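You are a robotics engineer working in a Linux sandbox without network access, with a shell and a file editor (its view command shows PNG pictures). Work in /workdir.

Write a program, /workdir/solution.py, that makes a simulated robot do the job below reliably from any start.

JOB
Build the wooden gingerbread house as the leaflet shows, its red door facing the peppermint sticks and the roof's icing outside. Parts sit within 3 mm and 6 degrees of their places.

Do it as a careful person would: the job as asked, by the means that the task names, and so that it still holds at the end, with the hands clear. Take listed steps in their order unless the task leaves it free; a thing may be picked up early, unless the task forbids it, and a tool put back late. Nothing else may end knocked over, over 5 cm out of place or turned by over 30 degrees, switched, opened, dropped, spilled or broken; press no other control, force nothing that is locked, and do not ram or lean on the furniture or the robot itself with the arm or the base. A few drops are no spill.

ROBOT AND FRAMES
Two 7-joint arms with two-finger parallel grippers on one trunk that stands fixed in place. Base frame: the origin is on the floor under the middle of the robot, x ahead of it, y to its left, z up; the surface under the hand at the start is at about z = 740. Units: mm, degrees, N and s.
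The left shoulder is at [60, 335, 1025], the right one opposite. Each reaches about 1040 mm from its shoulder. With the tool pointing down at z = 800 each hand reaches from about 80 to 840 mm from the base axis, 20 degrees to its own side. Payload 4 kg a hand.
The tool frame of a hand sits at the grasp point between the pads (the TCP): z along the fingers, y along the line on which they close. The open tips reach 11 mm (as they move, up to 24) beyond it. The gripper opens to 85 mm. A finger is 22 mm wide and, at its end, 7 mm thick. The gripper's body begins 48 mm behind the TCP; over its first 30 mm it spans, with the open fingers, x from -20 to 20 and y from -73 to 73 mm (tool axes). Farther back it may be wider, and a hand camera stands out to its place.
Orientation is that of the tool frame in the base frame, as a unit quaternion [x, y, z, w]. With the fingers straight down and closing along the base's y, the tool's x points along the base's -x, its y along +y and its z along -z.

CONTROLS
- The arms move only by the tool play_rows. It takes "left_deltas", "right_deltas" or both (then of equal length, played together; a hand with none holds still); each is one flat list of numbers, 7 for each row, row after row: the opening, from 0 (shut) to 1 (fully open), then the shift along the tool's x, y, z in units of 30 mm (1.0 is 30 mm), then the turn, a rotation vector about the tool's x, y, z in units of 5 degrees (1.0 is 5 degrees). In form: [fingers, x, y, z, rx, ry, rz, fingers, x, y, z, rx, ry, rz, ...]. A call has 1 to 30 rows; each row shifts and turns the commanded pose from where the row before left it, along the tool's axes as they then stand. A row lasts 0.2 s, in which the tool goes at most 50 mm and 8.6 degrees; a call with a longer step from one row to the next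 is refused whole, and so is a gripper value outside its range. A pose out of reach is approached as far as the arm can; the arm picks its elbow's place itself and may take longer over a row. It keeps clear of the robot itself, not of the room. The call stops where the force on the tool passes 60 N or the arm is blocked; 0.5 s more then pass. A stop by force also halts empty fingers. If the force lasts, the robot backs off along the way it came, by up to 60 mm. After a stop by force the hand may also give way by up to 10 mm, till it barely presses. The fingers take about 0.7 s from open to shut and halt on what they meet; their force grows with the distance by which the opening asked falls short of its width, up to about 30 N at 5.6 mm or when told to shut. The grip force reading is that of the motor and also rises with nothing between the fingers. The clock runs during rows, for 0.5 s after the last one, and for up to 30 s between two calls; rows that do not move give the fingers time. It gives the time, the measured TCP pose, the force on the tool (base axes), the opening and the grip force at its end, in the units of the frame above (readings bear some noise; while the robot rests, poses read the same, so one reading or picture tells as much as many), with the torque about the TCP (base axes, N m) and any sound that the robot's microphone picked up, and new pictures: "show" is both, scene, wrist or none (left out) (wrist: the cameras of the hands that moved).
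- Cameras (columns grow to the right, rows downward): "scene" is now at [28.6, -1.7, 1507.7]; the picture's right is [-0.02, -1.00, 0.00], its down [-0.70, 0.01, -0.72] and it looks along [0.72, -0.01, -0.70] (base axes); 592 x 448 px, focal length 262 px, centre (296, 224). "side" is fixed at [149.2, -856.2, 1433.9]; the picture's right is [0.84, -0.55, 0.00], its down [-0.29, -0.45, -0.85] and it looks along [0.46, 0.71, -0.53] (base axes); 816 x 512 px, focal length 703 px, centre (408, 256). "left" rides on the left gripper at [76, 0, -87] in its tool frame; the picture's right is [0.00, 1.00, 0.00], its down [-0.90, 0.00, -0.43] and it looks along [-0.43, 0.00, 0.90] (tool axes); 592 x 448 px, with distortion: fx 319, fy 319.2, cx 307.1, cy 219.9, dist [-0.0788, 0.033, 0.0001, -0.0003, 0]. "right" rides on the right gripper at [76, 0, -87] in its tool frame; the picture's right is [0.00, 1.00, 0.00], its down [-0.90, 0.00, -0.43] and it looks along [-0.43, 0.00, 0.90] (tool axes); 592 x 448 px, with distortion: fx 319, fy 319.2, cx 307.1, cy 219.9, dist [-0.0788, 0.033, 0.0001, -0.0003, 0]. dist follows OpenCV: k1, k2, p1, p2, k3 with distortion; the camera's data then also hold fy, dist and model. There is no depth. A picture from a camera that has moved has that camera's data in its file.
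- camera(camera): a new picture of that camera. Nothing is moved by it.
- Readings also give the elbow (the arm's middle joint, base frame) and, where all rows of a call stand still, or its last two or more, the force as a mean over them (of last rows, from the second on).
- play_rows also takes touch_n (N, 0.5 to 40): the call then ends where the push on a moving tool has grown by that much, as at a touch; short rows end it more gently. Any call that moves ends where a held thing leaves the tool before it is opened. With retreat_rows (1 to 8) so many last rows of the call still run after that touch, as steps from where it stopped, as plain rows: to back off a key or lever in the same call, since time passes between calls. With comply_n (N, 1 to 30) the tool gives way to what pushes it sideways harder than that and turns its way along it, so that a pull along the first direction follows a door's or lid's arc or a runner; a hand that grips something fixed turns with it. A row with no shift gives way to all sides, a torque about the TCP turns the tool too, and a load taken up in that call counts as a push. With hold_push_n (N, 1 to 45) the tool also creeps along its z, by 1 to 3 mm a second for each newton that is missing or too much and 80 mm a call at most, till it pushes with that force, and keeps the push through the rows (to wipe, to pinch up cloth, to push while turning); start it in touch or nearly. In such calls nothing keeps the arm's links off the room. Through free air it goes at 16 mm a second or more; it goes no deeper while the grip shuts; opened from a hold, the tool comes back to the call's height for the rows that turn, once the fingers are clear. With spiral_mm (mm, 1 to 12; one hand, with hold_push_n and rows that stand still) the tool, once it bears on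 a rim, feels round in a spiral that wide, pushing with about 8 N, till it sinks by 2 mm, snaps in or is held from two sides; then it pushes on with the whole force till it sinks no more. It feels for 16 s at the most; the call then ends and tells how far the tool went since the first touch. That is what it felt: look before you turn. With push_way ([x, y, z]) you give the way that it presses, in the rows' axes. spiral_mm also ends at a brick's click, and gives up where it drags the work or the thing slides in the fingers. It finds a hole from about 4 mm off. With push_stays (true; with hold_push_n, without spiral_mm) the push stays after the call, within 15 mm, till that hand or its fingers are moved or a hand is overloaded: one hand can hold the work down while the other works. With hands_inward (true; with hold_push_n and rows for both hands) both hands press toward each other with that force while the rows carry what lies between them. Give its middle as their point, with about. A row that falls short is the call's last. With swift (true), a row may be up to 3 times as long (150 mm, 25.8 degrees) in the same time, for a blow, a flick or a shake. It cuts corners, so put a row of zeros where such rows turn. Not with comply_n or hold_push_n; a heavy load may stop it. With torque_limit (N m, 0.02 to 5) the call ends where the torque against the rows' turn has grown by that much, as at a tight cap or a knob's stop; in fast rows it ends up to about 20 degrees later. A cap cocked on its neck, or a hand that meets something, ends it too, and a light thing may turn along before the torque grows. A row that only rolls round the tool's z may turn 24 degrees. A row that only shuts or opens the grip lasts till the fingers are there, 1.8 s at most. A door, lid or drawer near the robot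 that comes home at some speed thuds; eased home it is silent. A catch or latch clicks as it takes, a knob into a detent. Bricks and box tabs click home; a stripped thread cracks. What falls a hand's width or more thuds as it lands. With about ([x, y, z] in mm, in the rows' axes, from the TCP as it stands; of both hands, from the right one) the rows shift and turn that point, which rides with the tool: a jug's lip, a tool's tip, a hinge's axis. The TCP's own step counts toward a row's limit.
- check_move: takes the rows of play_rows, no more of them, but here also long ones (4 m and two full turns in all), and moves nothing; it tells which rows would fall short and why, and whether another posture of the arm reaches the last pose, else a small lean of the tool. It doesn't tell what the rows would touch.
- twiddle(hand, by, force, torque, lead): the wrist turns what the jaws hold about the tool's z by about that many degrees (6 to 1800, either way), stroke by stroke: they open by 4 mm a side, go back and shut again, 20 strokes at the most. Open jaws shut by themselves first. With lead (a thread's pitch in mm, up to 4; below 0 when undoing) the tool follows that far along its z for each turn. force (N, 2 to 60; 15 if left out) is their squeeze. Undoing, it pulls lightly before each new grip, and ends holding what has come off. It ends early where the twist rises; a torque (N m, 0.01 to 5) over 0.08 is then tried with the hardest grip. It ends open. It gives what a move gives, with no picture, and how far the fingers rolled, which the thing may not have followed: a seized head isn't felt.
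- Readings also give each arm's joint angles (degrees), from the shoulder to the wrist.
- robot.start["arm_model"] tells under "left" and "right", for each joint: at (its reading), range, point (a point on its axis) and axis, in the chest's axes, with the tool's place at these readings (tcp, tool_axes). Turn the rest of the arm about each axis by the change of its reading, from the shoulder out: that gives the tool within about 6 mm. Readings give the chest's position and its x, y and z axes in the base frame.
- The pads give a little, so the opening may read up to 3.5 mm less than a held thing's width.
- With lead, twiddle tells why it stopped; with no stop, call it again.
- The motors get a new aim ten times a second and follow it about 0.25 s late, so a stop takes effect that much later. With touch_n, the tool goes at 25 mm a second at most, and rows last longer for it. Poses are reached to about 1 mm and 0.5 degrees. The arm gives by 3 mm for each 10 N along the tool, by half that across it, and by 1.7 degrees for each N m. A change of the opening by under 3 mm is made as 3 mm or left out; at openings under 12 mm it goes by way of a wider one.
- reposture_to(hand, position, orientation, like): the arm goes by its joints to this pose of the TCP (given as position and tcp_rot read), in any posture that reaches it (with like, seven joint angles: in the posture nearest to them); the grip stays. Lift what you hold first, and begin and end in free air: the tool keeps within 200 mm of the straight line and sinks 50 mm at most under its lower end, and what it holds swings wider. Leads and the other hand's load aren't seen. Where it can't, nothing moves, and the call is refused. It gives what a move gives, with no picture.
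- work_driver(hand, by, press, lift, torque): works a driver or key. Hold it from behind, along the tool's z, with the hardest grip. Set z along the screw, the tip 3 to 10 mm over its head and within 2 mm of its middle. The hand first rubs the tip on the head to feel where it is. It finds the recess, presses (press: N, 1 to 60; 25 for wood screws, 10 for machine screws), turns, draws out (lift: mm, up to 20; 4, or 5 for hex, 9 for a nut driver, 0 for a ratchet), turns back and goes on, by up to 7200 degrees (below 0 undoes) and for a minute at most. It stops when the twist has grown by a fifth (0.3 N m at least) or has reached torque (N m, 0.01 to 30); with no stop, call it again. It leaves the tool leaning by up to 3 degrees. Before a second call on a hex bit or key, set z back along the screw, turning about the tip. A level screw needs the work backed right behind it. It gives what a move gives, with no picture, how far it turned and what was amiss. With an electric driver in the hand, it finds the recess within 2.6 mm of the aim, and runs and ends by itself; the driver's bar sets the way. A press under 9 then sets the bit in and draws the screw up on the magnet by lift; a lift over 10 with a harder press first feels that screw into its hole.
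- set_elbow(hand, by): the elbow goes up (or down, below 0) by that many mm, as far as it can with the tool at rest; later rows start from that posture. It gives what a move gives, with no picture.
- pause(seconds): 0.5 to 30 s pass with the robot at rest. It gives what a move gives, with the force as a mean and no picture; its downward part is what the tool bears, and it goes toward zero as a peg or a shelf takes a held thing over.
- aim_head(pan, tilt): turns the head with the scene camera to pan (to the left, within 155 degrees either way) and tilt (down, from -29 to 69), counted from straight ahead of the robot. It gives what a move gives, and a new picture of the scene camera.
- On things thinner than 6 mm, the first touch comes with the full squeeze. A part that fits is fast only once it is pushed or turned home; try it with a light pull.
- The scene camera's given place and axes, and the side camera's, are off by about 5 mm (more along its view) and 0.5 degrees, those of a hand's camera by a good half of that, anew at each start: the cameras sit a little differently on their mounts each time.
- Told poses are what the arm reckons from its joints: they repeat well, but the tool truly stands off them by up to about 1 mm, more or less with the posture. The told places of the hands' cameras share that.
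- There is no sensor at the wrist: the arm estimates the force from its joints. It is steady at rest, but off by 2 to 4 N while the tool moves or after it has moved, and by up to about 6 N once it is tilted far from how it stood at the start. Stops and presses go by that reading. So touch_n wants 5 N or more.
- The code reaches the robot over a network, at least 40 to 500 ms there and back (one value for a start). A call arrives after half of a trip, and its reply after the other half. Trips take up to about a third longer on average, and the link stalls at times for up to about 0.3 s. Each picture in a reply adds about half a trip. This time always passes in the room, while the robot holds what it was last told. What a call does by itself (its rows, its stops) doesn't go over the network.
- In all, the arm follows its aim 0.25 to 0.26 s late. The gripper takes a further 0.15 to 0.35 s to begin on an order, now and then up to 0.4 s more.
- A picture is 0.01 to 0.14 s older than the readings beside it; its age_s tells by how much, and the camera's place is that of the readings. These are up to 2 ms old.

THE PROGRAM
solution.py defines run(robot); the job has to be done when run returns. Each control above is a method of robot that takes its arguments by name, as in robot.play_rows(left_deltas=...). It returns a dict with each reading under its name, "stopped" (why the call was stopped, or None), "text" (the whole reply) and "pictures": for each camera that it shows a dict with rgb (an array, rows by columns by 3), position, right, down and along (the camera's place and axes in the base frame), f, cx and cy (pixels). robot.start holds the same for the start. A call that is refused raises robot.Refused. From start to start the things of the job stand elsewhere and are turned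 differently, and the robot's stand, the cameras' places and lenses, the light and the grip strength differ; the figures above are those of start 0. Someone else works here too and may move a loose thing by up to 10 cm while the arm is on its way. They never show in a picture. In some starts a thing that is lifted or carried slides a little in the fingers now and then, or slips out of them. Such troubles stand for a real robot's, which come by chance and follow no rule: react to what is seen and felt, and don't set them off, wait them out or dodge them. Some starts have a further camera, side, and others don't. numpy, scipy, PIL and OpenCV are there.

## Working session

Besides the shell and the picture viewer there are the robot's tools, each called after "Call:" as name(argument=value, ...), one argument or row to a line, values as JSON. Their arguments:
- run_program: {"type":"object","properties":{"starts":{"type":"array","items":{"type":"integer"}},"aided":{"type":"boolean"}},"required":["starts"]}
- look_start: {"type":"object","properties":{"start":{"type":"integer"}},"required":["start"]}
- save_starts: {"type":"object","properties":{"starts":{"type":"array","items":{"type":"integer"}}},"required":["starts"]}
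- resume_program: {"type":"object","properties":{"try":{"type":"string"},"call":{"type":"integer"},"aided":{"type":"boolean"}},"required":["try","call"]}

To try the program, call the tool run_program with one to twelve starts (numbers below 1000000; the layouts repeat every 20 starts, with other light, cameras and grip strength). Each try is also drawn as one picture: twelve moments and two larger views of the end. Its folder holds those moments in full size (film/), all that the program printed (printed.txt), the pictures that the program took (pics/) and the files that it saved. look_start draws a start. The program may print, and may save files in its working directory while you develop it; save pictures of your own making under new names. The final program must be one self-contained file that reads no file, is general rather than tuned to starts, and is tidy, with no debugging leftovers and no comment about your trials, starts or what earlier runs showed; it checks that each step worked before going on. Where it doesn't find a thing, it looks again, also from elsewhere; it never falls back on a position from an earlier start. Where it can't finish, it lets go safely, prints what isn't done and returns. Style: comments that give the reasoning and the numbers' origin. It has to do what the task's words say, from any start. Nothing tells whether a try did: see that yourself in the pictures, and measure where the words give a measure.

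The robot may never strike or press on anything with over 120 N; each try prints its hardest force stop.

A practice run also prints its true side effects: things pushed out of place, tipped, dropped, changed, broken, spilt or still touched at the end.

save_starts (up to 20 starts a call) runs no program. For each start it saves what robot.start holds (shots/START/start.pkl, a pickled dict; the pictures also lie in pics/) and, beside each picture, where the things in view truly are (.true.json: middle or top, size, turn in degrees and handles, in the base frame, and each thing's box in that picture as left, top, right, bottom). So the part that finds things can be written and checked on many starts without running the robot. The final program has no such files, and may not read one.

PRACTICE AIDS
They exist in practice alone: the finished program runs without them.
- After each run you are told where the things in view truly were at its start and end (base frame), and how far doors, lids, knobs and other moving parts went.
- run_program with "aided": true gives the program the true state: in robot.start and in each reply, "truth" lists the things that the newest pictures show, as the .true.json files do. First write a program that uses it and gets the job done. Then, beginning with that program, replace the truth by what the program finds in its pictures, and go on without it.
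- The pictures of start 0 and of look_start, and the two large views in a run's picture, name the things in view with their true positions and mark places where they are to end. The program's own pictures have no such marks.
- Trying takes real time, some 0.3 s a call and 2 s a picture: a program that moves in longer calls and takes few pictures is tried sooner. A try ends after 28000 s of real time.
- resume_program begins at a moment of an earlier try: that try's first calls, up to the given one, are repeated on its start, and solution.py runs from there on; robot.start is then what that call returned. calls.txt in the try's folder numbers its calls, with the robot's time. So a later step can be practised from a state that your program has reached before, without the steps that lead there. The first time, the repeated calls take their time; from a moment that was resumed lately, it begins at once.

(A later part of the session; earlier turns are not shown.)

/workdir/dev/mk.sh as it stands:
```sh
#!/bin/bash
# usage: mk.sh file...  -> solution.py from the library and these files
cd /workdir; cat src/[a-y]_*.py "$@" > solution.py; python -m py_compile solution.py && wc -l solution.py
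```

View /workdir/runs/044_start139/film.png

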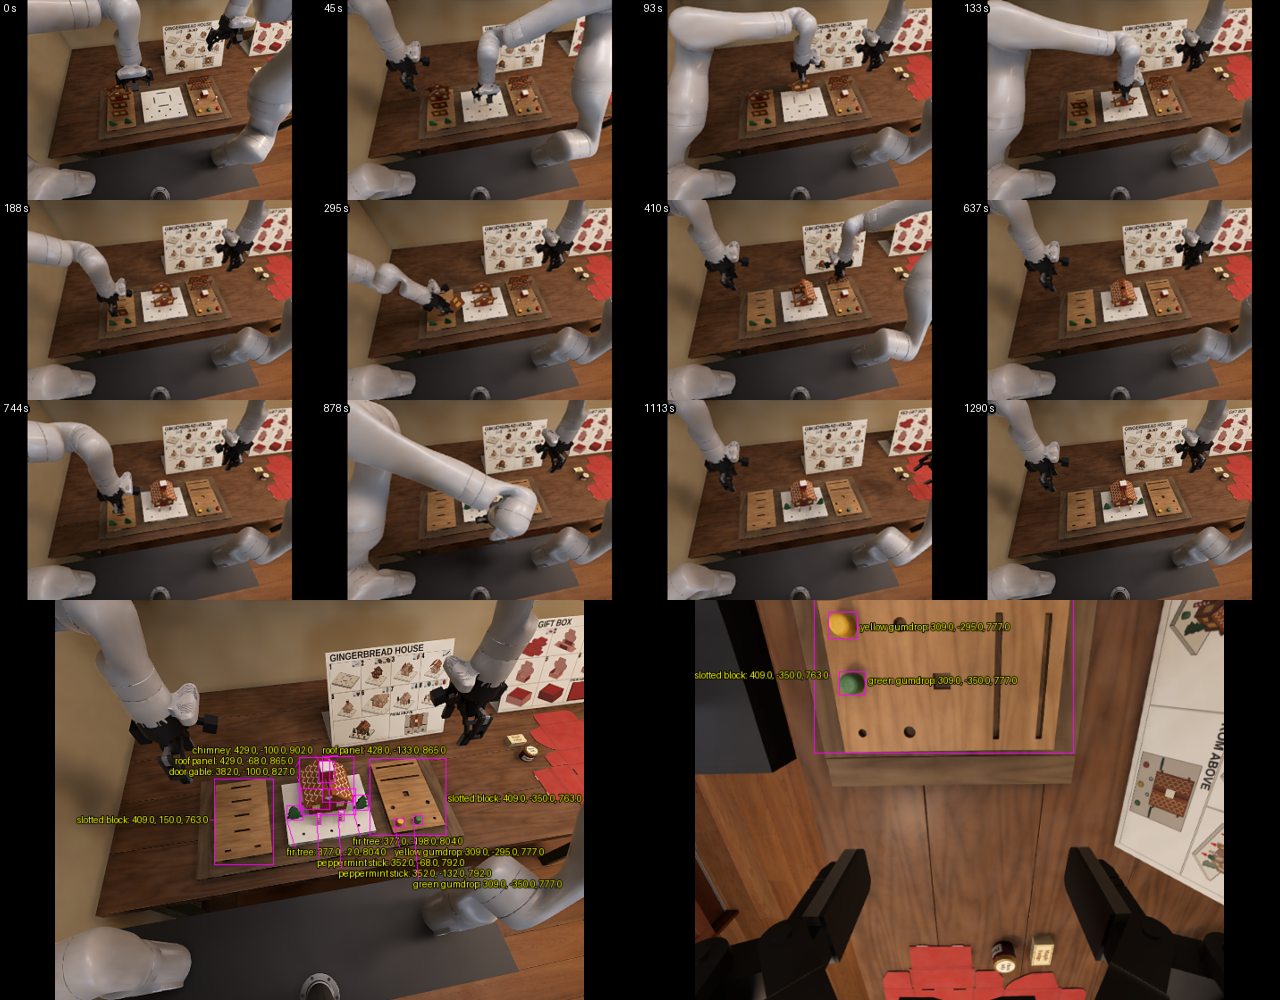

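```bash
cd /workdir && dev/mk.sh && awk 'length>120' solution.py; python -m pyflakes solution.py 2>/dev/null; grep -n -i "start [0-9]\|trial\|practice\|debug\|truth\|open(" solution.py; md5sum solution.py
```

```text
2135 solution.py
a27798d478f1eae92dde82cf03b7fa11  solution.py
```

Call:
run_program(
  starts=[180,181,182,183,184,185,186,187,188,189],
)

```text
start 180: the program ran to its end; ended at 594 s after 410 calls; force stops 0; side effects: none; picture: runs/045_start180/film.png
truly, at the start (base frame, mm): door gable middle [562.0, 250.0, 825.0], turned -90.0 degrees; window gable middle [614.0, 250.0, 825.0], turned -90.0 degrees; side wall panel middle [514.0, 250.0, 799.0], turned -90.0 degrees; side wall panel middle [464.0, 250.0, 799.0], turned -90.0 degrees; roof panel middle [617.0, -250.0, 801.0], turned -90.0 degrees; roof panel middle [567.0, -250.0, 801.0], turned -90.0 degrees; chimney middle [504.0, -250.0, 792.0], turned -90.0 degrees; fir tree middle [409.0, 290.0, 802.0], turned -90.0 degrees; fir tree middle [409.0, 210.0, 802.0], turned -90.0 degrees; peppermint stick middle [464.0, -195.0, 790.0], turned -90.0 degrees; peppermint stick middle [464.0, -305.0, 790.0], turned -90.0 degrees; red gumdrop middle [409.0, -305.0, 777.0], turned -90.0 degrees; yellow gumdrop middle [409.0, -195.0, 777.0], turned -90.0 degrees; green gumdrop middle [409.0, -250.0, 777.0], turned -90.0 degrees; slotted block middle [509.0, -250.0, 763.0], turned -90.0 degrees; slotted block middle [509.0, 250.0, 763.0], turned -90.0 degrees
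truly, at the end (base frame, mm): door gable middle [483.0, 0.0, 827.0], turned -90.0 degrees; window gable middle [574.0, 0.0, 827.0], turned -90.0 degrees; side wall panel middle [529.0, -49.0, 801.0], turned 180.0 degrees; side wall panel middle [529.0, 51.0, 801.0], turned 180.0 degrees; roof panel middle [529.0, 33.0, 865.0], turned 180.0 degrees; roof panel middle [529.0, -33.0, 865.0], turned 0.0 degrees; chimney middle [529.0, 0.0, 902.0], turned -90.0 degrees; fir tree middle [477.0, -98.0, 804.0], turned -90.0 degrees; fir tree middle [477.0, 98.0, 804.0], turned -90.0 degrees; peppermint stick middle [452.0, 32.0, 792.0], turned 0.0 degrees; peppermint stick middle [452.0, -32.0, 792.0], turned 0.0 degrees; red gumdrop middle [423.0, 80.0, 779.0], turned -30.0 degrees; yellow gumdrop middle [419.0, 1.0, 779.0], turned 1.0 degrees; green gumdrop middle [423.0, -79.0, 779.0], turned 15.0 degrees; slotted block middle [509.0, 250.0, 763.0], turned -90.0 degrees; slotted block middle [509.0, -250.0, 763.0], turned -90.0 degrees
The house is built.

start 181: the program ran to its end; ended at 697 s after 480 calls; force stops 0; side effects: none; picture: runs/045_start181/film.png
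truly, at the start (base frame, mm): door gable middle [462.0, 250.0, 825.0], turned -90.0 degrees; window gable middle [514.0, 250.0, 825.0], turned -90.0 degrees; side wall panel middle [414.0, 250.0, 799.0], turned -90.0 degrees; side wall panel middle [364.0, 250.0, 799.0], turned -90.0 degrees; roof panel middle [517.0, -250.0, 801.0], turned -90.0 degrees; roof panel middle [467.0, -250.0, 801.0], turned -90.0 degrees; chimney middle [404.0, -250.0, 792.0], turned -90.0 degrees; fir tree middle [309.0, 290.0, 802.0], turned -90.0 degrees; fir tree middle [309.0, 210.0, 802.0], turned -90.0 degrees; peppermint stick middle [364.0, -195.0, 790.0], turned -90.0 degrees; peppermint stick middle [364.0, -305.0, 790.0], turned -90.0 degrees; red gumdrop middle [309.0, -305.0, 777.0], turned -90.0 degrees; yellow gumdrop middle [309.0, -195.0, 777.0], turned -90.0 degrees; green gumdrop middle [309.0, -250.0, 777.0], turned -90.0 degrees; slotted block middle [409.0, 250.0, 763.0], turned -90.0 degrees; slotted block middle [409.0, -250.0, 763.0], turned -90.0 degrees
truly, at the end (base frame, mm): door gable middle [382.0, 0.0, 827.0], turned -90.0 degrees; window gable middle [474.0, 0.0, 827.0], turned -90.0 degrees; side wall panel middle [429.0, -50.0, 801.0], turned -180.0 degrees; side wall panel middle [429.0, 50.0, 801.0], turned 180.0 degrees; roof panel middle [429.0, 33.0, 865.0], turned 180.0 degrees; roof panel middle [428.0, -33.0, 865.0], turned 0.0 degrees; chimney middle [429.0, 0.0, 902.0], turned -90.0 degrees; fir tree middle [377.0, -98.0, 804.0], turned -90.0 degrees; fir tree middle [377.0, 98.0, 804.0], turned -90.0 degrees; peppermint stick middle [352.0, 32.0, 792.0], turned 0.0 degrees; peppermint stick middle [352.0, -32.0, 792.0], turned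 0.0 degrees; red gumdrop middle [323.0, 80.0, 779.0], turned -30.0 degrees; yellow gumdrop middle [319.0, 0.0, 779.0], turned 0.0 degrees; green gumdrop middle [323.0, -80.0, 779.0], turned 16.0 degrees; slotted block middle [409.0, 250.0, 763.0], turned -90.0 degrees; slotted block middle [409.0, -250.0, 763.0], turned -90.0 degrees
The house is built.

start 182: the program ran to its end; ended at 597 s after 440 calls; force stops 0; side effects: none; picture: runs/045_start182/film.png
truly, at the start (base frame, mm): door gable middle [462.0, 200.0, 825.0], turned -90.0 degrees; window gable middle [514.0, 200.0, 825.0], turned -90.0 degrees; side wall panel middle [414.0, 200.0, 799.0], turned -90.0 degrees; side wall panel middle [364.0, 200.0, 799.0], turned -90.0 degrees; roof panel middle [517.0, -300.0, 801.0], turned -90.0 degrees; roof panel middle [467.0, -300.0, 801.0], turned -90.0 degrees; chimney middle [404.0, -300.0, 792.0], turned -90.0 degrees; fir tree middle [309.0, 240.0, 802.0], turned -90.0 degrees; fir tree middle [309.0, 160.0, 802.0], turned -90.0 degrees; peppermint stick middle [364.0, -245.0, 790.0], turned -90.0 degrees; peppermint stick middle [364.0, -355.0, 790.0], turned -90.0 degrees; red gumdrop middle [309.0, -355.0, 777.0], turned -90.0 degrees; yellow gumdrop middle [309.0, -245.0, 777.0], turned -90.0 degrees; green gumdrop middle [309.0, -300.0, 777.0], turned -90.0 degrees; slotted block middle [409.0, -300.0, 763.0], turned -90.0 degrees; snow base middle [399.0, -50.0, 764.0], turned -90.0 degrees
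truly, at the end (base frame, mm): door gable middle [382.0, -50.0, 827.0], turned -90.0 degrees; window gable middle [474.0, -50.0, 827.0], turned -90.0 degrees; side wall panel middle [429.0, -100.0, 801.0], turned -180.0 degrees; side wall panel middle [429.0, 0.0, 801.0], turned -180.0 degrees; roof panel middle [429.0, -17.0, 865.0], turned -180.0 degrees; roof panel middle [429.0, -83.0, 865.0], turned 0.0 degrees; chimney middle [429.0, -50.0, 902.0], turned -90.0 degrees; fir tree middle [377.0, -148.0, 804.0], turned -90.0 degrees; fir tree middle [377.0, 48.0, 804.0], turned -90.0 degrees; peppermint stick middle [352.0, -18.0, 792.0], turned 0.0 degrees; peppermint stick middle [352.0, -81.0, 792.0], turned 0.0 degrees; red gumdrop middle [323.0, 30.0, 779.0], turned -30.0 degrees; yellow gumdrop middle [319.0, -50.0, 779.0], turned 0.0 degrees; green gumdrop middle [323.0, -130.0, 779.0], turned 15.0 degrees; slotted block middle [409.0, -300.0, 763.0], turned -90.0 degrees; slotted block middle [408.0, 200.0, 763.0], turned -90.0 degrees
The house is built.

start 183: the program ran to its end; ended at 668 s after 413 calls; force stops 0; side effects: none; picture: runs/045_start183/film.png
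truly, at the start (base frame, mm): door gable middle [512.0, 350.0, 825.0], turned -90.0 degrees; window gable middle [564.0, 350.0, 825.0], turned -90.0 degrees; side wall panel middle [464.0, 350.0, 799.0], turned -90.0 degrees; side wall panel middle [414.0, 350.0, 799.0], turned -90.0 degrees; roof panel middle [567.0, -150.0, 801.0], turned -90.0 degrees; roof panel middle [517.0, -150.0, 801.0], turned -90.0 degrees; chimney middle [454.0, -150.0, 792.0], turned -90.0 degrees; fir tree middle [359.0, 390.0, 802.0], turned -90.0 degrees; fir tree middle [359.0, 310.0, 802.0], turned -90.0 degrees; peppermint stick middle [414.0, -95.0, 790.0], turned -90.0 degrees; peppermint stick middle [414.0, -205.0, 790.0], turned -90.0 degrees; red gumdrop middle [359.0, -205.0, 777.0], turned -90.0 degrees; yellow gumdrop middle [359.0, -95.0, 777.0], turned -90.0 degrees; green gumdrop middle [359.0, -150.0, 777.0], turned -90.0 degrees; slotted block middle [459.0, 350.0, 763.0], turned -90.0 degrees; slotted block middle [459.0, -150.0, 763.0], turned -90.0 degrees
truly, at the end (base frame, mm): door gable middle [433.0, 100.0, 827.0], turned -90.0 degrees; window gable middle [524.0, 100.0, 827.0], turned -90.0 degrees; side wall panel middle [479.0, 50.0, 801.0], turned 180.0 degrees; side wall panel middle [479.0, 150.0, 801.0], turned 180.0 degrees; roof panel middle [479.0, 133.0, 865.0], turned -180.0 degrees; roof panel middle [478.0, 67.0, 865.0], turned 0.0 degrees; chimney middle [479.0, 100.0, 902.0], turned -90.0 degrees; fir tree middle [427.0, 2.0, 804.0], turned -90.0 degrees; fir tree middle [427.0, 198.0, 804.0], turned -90.0 degrees; peppermint stick middle [402.0, 132.0, 792.0], turned 0.0 degrees; peppermint stick middle [402.0, 68.0, 792.0], turned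 0.0 degrees; red gumdrop middle [373.0, 180.0, 779.0], turned -30.0 degrees; yellow gumdrop middle [369.0, 100.0, 779.0], turned 0.0 degrees; green gumdrop middle [373.0, 21.0, 779.0], turned 15.0 degrees; slotted block middle [459.0, 350.0, 763.0], turned -90.0 degrees; slotted block middle [459.0, -150.0, 763.0], turned -90.0 degrees
The house is built.

start 184: the program ran to its end; ended at 687 s after 437 calls; force stops 0; side effects: none; picture: runs/045_start184/film.png
truly, at the start (base frame, mm): door gable middle [462.0, 250.0, 825.0], turned -90.0 degrees; window gable middle [514.0, 250.0, 825.0], turned -90.0 degrees; side wall panel middle [414.0, 250.0, 799.0], turned -90.0 degrees; side wall panel middle [364.0, 250.0, 799.0], turned -90.0 degrees; roof panel middle [517.0, -250.0, 801.0], turned -90.0 degrees; roof panel middle [467.0, -250.0, 801.0], turned -90.0 degrees; chimney middle [404.0, -250.0, 792.0], turned -90.0 degrees; fir tree middle [309.0, 290.0, 802.0], turned -90.0 degrees; fir tree middle [309.0, 210.0, 802.0], turned -90.0 degrees; peppermint stick middle [364.0, -195.0, 790.0], turned -90.0 degrees; peppermint stick middle [364.0, -305.0, 790.0], turned -90.0 degrees; red gumdrop middle [309.0, -305.0, 777.0], turned -90.0 degrees; yellow gumdrop middle [309.0, -195.0, 777.0], turned -90.0 degrees; green gumdrop middle [309.0, -250.0, 777.0], turned -90.0 degrees; slotted block middle [409.0, -250.0, 763.0], turned -90.0 degrees; slotted block middle [409.0, 250.0, 763.0], turned -90.0 degrees
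truly, at the end (base frame, mm): door gable middle [383.0, 0.0, 827.0], turned -90.0 degrees; window gable middle [474.0, 0.0, 827.0], turned -90.0 degrees; side wall panel middle [429.0, -50.0, 801.0], turned 180.0 degrees; side wall panel middle [429.0, 50.0, 801.0], turned -180.0 degrees; roof panel middle [429.0, 33.0, 865.0], turned 180.0 degrees; roof panel middle [430.0, -33.0, 865.0], turned 0.0 degrees; chimney middle [429.0, 0.0, 902.0], turned -90.0 degrees; fir tree middle [377.0, -98.0, 804.0], turned -90.0 degrees; fir tree middle [377.0, 98.0, 804.0], turned -90.0 degrees; peppermint stick middle [352.0, 32.0, 792.0], turned 0.0 degrees; peppermint stick middle [352.0, -32.0, 792.0], turned 0.0 degrees; red gumdrop middle [323.0, 80.0, 779.0], turned -30.0 degrees; yellow gumdrop middle [319.0, 0.0, 779.0], turned 0.0 degrees; green gumdrop middle [323.0, -79.0, 779.0], turned 15.0 degrees; slotted block middle [409.0, 250.0, 763.0], turned -90.0 degrees; slotted block middle [409.0, -250.0, 763.0], turned -90.0 degrees
The house is built.

start 185: the program ran to its end; ended at 668 s after 449 calls; force stops 0; side effects: none; picture: runs/045_start185/film.png
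truly, at the start (base frame, mm): door gable middle [512.0, 300.0, 825.0], turned -90.0 degrees; window gable middle [564.0, 300.0, 825.0], turned -90.0 degrees; side wall panel middle [464.0, 300.0, 799.0], turned -90.0 degrees; side wall panel middle [414.0, 300.0, 799.0], turned -90.0 degrees; roof panel middle [567.0, -200.0, 801.0], turned -90.0 degrees; roof panel middle [517.0, -200.0, 801.0], turned -90.0 degrees; chimney middle [454.0, -200.0, 792.0], turned -90.0 degrees; fir tree middle [359.0, 340.0, 802.0], turned -90.0 degrees; fir tree middle [359.0, 260.0, 802.0], turned -90.0 degrees; peppermint stick middle [414.0, -145.0, 790.0], turned -90.0 degrees; peppermint stick middle [414.0, -255.0, 790.0], turned -90.0 degrees; red gumdrop middle [359.0, -255.0, 777.0], turned -90.0 degrees; yellow gumdrop middle [359.0, -145.0, 777.0], turned -90.0 degrees; green gumdrop middle [359.0, -200.0, 777.0], turned -90.0 degrees; slotted block middle [459.0, -200.0, 763.0], turned -90.0 degrees; snow base middle [449.0, 50.0, 764.0], turned -90.0 degrees
truly, at the end (base frame, mm): door gable middle [432.0, 50.0, 827.0], turned -90.0 degrees; window gable middle [524.0, 50.0, 827.0], turned -90.0 degrees; side wall panel middle [479.0, 0.0, 801.0], turned 180.0 degrees; side wall panel middle [479.0, 101.0, 801.0], turned 180.0 degrees; roof panel middle [480.0, 83.0, 865.0], turned -180.0 degrees; roof panel middle [479.0, 17.0, 865.0], turned 0.0 degrees; chimney middle [479.0, 50.0, 902.0], turned -90.0 degrees; fir tree middle [427.0, -48.0, 804.0], turned -90.0 degrees; fir tree middle [427.0, 148.0, 804.0], turned -90.0 degrees; peppermint stick middle [402.0, 82.0, 792.0], turned 0.0 degrees; peppermint stick middle [402.0, 19.0, 792.0], turned 0.0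 degrees; red gumdrop middle [373.0, 130.0, 779.0], turned -30.0 degrees; yellow gumdrop middle [369.0, 50.0, 779.0], turned 0.0 degrees; green gumdrop middle [373.0, -30.0, 779.0], turned 15.0 degrees; slotted block middle [459.0, 300.0, 763.0], turned -90.0 degrees; slotted block middle [459.0, -200.0, 763.0], turned -90.0 degrees
The house is built.

start 186: the program ran to its end; ended at 611 s after 444 calls; force stops 0; side effects: none; picture: runs/045_start186/film.png
truly, at the start (base frame, mm): door gable middle [512.0, 300.0, 825.0], turned -90.0 degrees; window gable middle [564.0, 300.0, 825.0], turned -90.0 degrees; side wall panel middle [464.0, 300.0, 799.0], turned -90.0 degrees; side wall panel middle [414.0, 300.0, 799.0], turned -90.0 degrees; roof panel middle [567.0, -200.0, 801.0], turned -90.0 degrees; roof panel middle [517.0, -200.0, 801.0], turned -90.0 degrees; chimney middle [454.0, -200.0, 792.0], turned -90.0 degrees; fir tree middle [359.0, 340.0, 802.0], turned -90.0 degrees; fir tree middle [359.0, 260.0, 802.0], turned -90.0 degrees; peppermint stick middle [414.0, -145.0, 790.0], turned -90.0 degrees; peppermint stick middle [414.0, -255.0, 790.0], turned -90.0 degrees; red gumdrop middle [359.0, -255.0, 777.0], turned -90.0 degrees; yellow gumdrop middle [359.0, -145.0, 777.0], turned -90.0 degrees; green gumdrop middle [359.0, -200.0, 777.0], turned -90.0 degrees; slotted block middle [459.0, 300.0, 763.0], turned -90.0 degrees; slotted block middle [459.0, -200.0, 763.0], turned -90.0 degrees
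truly, at the end (base frame, mm): door gable middle [432.0, 50.0, 827.0], turned -90.0 degrees; window gable middle [524.0, 50.0, 827.0], turned -90.0 degrees; side wall panel middle [479.0, 1.0, 801.0], turned 180.0 degrees; side wall panel middle [479.0, 100.0, 801.0], turned 180.0 degrees; roof panel middle [480.0, 83.0, 865.0], turned 180.0 degrees; roof panel middle [478.0, 17.0, 865.0], turned 0.0 degrees; chimney middle [479.0, 50.0, 902.0], turned -90.0 degrees; fir tree middle [427.0, -48.0, 804.0], turned -90.0 degrees; fir tree middle [427.0, 148.0, 804.0], turned -90.0 degrees; peppermint stick middle [402.0, 83.0, 792.0], turned 0.0 degrees; peppermint stick middle [402.0, 18.0, 792.0], turned 0.0 degrees; red gumdrop middle [373.0, 130.0, 779.0], turned -29.0 degrees; yellow gumdrop middle [369.0, 50.0, 779.0], turned 0.0 degrees; green gumdrop middle [373.0, -30.0, 779.0], turned 15.0 degrees; slotted block middle [459.0, 300.0, 763.0], turned -90.0 degrees; slotted block middle [459.0, -200.0, 763.0], turned -90.0 degrees
The house is built.

start 187: the program ran to its end; ended at 735 s after 429 calls; force stops 0; side effects: none; picture: runs/045_start187/film.png
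truly, at the start (base frame, mm): door gable middle [512.0, 350.0, 825.0], turned -90.0 degrees; window gable middle [564.0, 350.0, 825.0], turned -90.0 degrees; side wall panel middle [464.0, 350.0, 799.0], turned -90.0 degrees; side wall panel middle [414.0, 350.0, 799.0], turned -90.0 degrees; roof panel middle [567.0, -150.0, 801.0], turned -90.0 degrees; roof panel middle [517.0, -150.0, 801.0], turned -90.0 degrees; chimney middle [454.0, -150.0, 792.0], turned -90.0 degrees; fir tree middle [359.0, 390.0, 802.0], turned -90.0 degrees; fir tree middle [359.0, 310.0, 802.0], turned -90.0 degrees; peppermint stick middle [414.0, -95.0, 790.0], turned -90.0 degrees; peppermint stick middle [414.0, -205.0, 790.0], turned -90.0 degrees; red gumdrop middle [359.0, -205.0, 777.0], turned -90.0 degrees; yellow gumdrop middle [359.0, -95.0, 777.0], turned -90.0 degrees; green gumdrop middle [359.0, -150.0, 777.0], turned -90.0 degrees; slotted block middle [459.0, -150.0, 763.0], turned -90.0 degrees; slotted block middle [459.0, 350.0, 763.0], turned -90.0 degrees
truly, at the end (base frame, mm): door gable middle [432.0, 100.0, 827.0], turned -90.0 degrees; window gable middle [524.0, 101.0, 827.0], turned -90.0 degrees; side wall panel middle [479.0, 50.0, 801.0], turned -180.0 degrees; side wall panel middle [479.0, 151.0, 801.0], turned -180.0 degrees; roof panel middle [479.0, 133.0, 865.0], turned -180.0 degrees; roof panel middle [479.0, 68.0, 865.0], turned 0.0 degrees; chimney middle [479.0, 101.0, 902.0], turned -90.0 degrees; fir tree middle [427.0, 2.0, 804.0], turned -90.0 degrees; fir tree middle [427.0, 198.0, 804.0], turned -90.0 degrees; peppermint stick middle [402.0, 132.0, 792.0], turned 0.0 degrees; peppermint stick middle [402.0, 69.0, 792.0],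 turned 0.0 degrees; red gumdrop middle [373.0, 180.0, 779.0], turned -30.0 degrees; yellow gumdrop middle [369.0, 101.0, 779.0], turned 0.0 degrees; green gumdrop middle [373.0, 20.0, 779.0], turned 14.0 degrees; slotted block middle [459.0, -150.0, 763.0], turned -90.0 degrees; slotted block middle [459.0, 350.0, 763.0], turned -90.0 degrees
The house is built.

start 188: the program ran to its end; ended at 719 s after 460 calls; force stops 0; side effects: none; picture: runs/045_start188/film.png
truly, at the start (base frame, mm): door gable middle [512.0, 250.0, 825.0], turned -90.0 degrees; window gable middle [564.0, 250.0, 825.0], turned -90.0 degrees; side wall panel middle [464.0, 250.0, 799.0], turned -90.0 degrees; side wall panel middle [414.0, 250.0, 799.0], turned -90.0 degrees; roof panel middle [567.0, -250.0, 801.0], turned -90.0 degrees; roof panel middle [517.0, -250.0, 801.0], turned -90.0 degrees; chimney middle [454.0, -250.0, 792.0], turned -90.0 degrees; fir tree middle [359.0, 290.0, 802.0], turned -90.0 degrees; fir tree middle [359.0, 210.0, 802.0], turned -90.0 degrees; peppermint stick middle [414.0, -195.0, 790.0], turned -90.0 degrees; peppermint stick middle [414.0, -305.0, 790.0], turned -90.0 degrees; red gumdrop middle [359.0, -305.0, 777.0], turned -90.0 degrees; yellow gumdrop middle [359.0, -195.0, 777.0], turned -90.0 degrees; green gumdrop middle [359.0, -250.0, 777.0], turned -90.0 degrees; slotted block middle [459.0, -250.0, 763.0], turned -90.0 degrees; slotted block middle [459.0, 250.0, 763.0], turned -90.0 degrees
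truly, at the end (base frame, mm): door gable middle [432.0, 0.0, 827.0], turned -90.0 degrees; window gable middle [524.0, 0.0, 827.0], turned -90.0 degrees; side wall panel middle [479.0, -50.0, 801.0], turned -180.0 degrees; side wall panel middle [479.0, 50.0, 801.0], turned 180.0 degrees; roof panel middle [479.0, 33.0, 865.0], turned -180.0 degrees; roof panel middle [479.0, -33.0, 865.0], turned 0.0 degrees; chimney middle [479.0, 0.0, 902.0], turned -90.0 degrees; fir tree middle [427.0, -98.0, 804.0], turned -90.0 degrees; fir tree middle [427.0, 98.0, 804.0], turned -90.0 degrees; peppermint stick middle [402.0, 32.0, 792.0], turned -1.0 degrees; peppermint stick middle [402.0, -31.0, 792.0], turned 0.0 degrees; red gumdrop middle [373.0, 80.0, 779.0], turned -30.0 degrees; yellow gumdrop middle [369.0, 1.0, 779.0], turned 0.0 degrees; green gumdrop middle [373.0, -80.0, 779.0], turned 15.0 degrees; slotted block middle [459.0, 250.0, 763.0], turned -90.0 degrees; slotted block middle [459.0, -250.0, 763.0], turned -90.0 degrees
The house is built.

start 189: the program ran to its end; ended at 665 s after 429 calls; force stops 0; side effects: none; picture: runs/045_start189/film.png
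truly, at the start (base frame, mm): door gable middle [512.0, 200.0, 825.0], turned -90.0 degrees; window gable middle [564.0, 200.0, 825.0], turned -90.0 degrees; side wall panel middle [464.0, 200.0, 799.0], turned -90.0 degrees; side wall panel middle [414.0, 200.0, 799.0], turned -90.0 degrees; roof panel middle [567.0, -300.0, 801.0], turned -90.0 degrees; roof panel middle [517.0, -300.0, 801.0], turned -90.0 degrees; chimney middle [454.0, -300.0, 792.0], turned -90.0 degrees; fir tree middle [359.0, 240.0, 802.0], turned -90.0 degrees; fir tree middle [359.0, 160.0, 802.0], turned -90.0 degrees; peppermint stick middle [414.0, -245.0, 790.0], turned -90.0 degrees; peppermint stick middle [414.0, -355.0, 790.0], turned -90.0 degrees; red gumdrop middle [359.0, -355.0, 777.0], turned -90.0 degrees; yellow gumdrop middle [359.0, -245.0, 777.0], turned -90.0 degrees; green gumdrop middle [359.0, -300.0, 777.0], turned -90.0 degrees; slotted block middle [459.0, -300.0, 763.0], turned -90.0 degrees; snow base middle [449.0, -50.0, 764.0], turned -90.0 degrees
truly, at the end (base frame, mm): door gable middle [433.0, -50.0, 827.0], turned -90.0 degrees; window gable middle [524.0, -50.0, 827.0], turned -90.0 degrees; side wall panel middle [479.0, -100.0, 801.0], turned 180.0 degrees; side wall panel middle [479.0, 0.0, 801.0], turned 180.0 degrees; roof panel middle [480.0, -17.0, 865.0], turned -180.0 degrees; roof panel middle [478.0, -83.0, 865.0], turned 0.0 degrees; chimney middle [479.0, -50.0, 902.0], turned -90.0 degrees; fir tree middle [427.0, -148.0, 804.0], turned -90.0 degrees; fir tree middle [427.0, 48.0, 804.0], turned -90.0 degrees; peppermint stick middle [402.0, -18.0, 792.0], turned 0.0 degrees; peppermint stick middle [402.0, -81.0, 792.0],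 turned 0.0 degrees; red gumdrop middle [373.0, 30.0, 779.0], turned -30.0 degrees; yellow gumdrop middle [369.0, -50.0, 779.0], turned 0.0 degrees; green gumdrop middle [373.0, -130.0, 779.0], turned 15.0 degrees; slotted block middle [459.0, 200.0, 763.0], turned -90.0 degrees; slotted block middle [459.0, -300.0, 763.0], turned -90.0 degrees
The house is built.
```

```bash
cd /workdir && cp solution.py keep/solution_045.py && cp -r src keep/src_045 && ls keep && cat runs/045_start189/printed.txt | head; ls runs/045_start189
```

```text
solution_022.py
solution_036.py
solution_045.py
src_022
src_036
src_045
The house is built.
calls.txt
film
film.png
pics
printed.txt
solution.py
```

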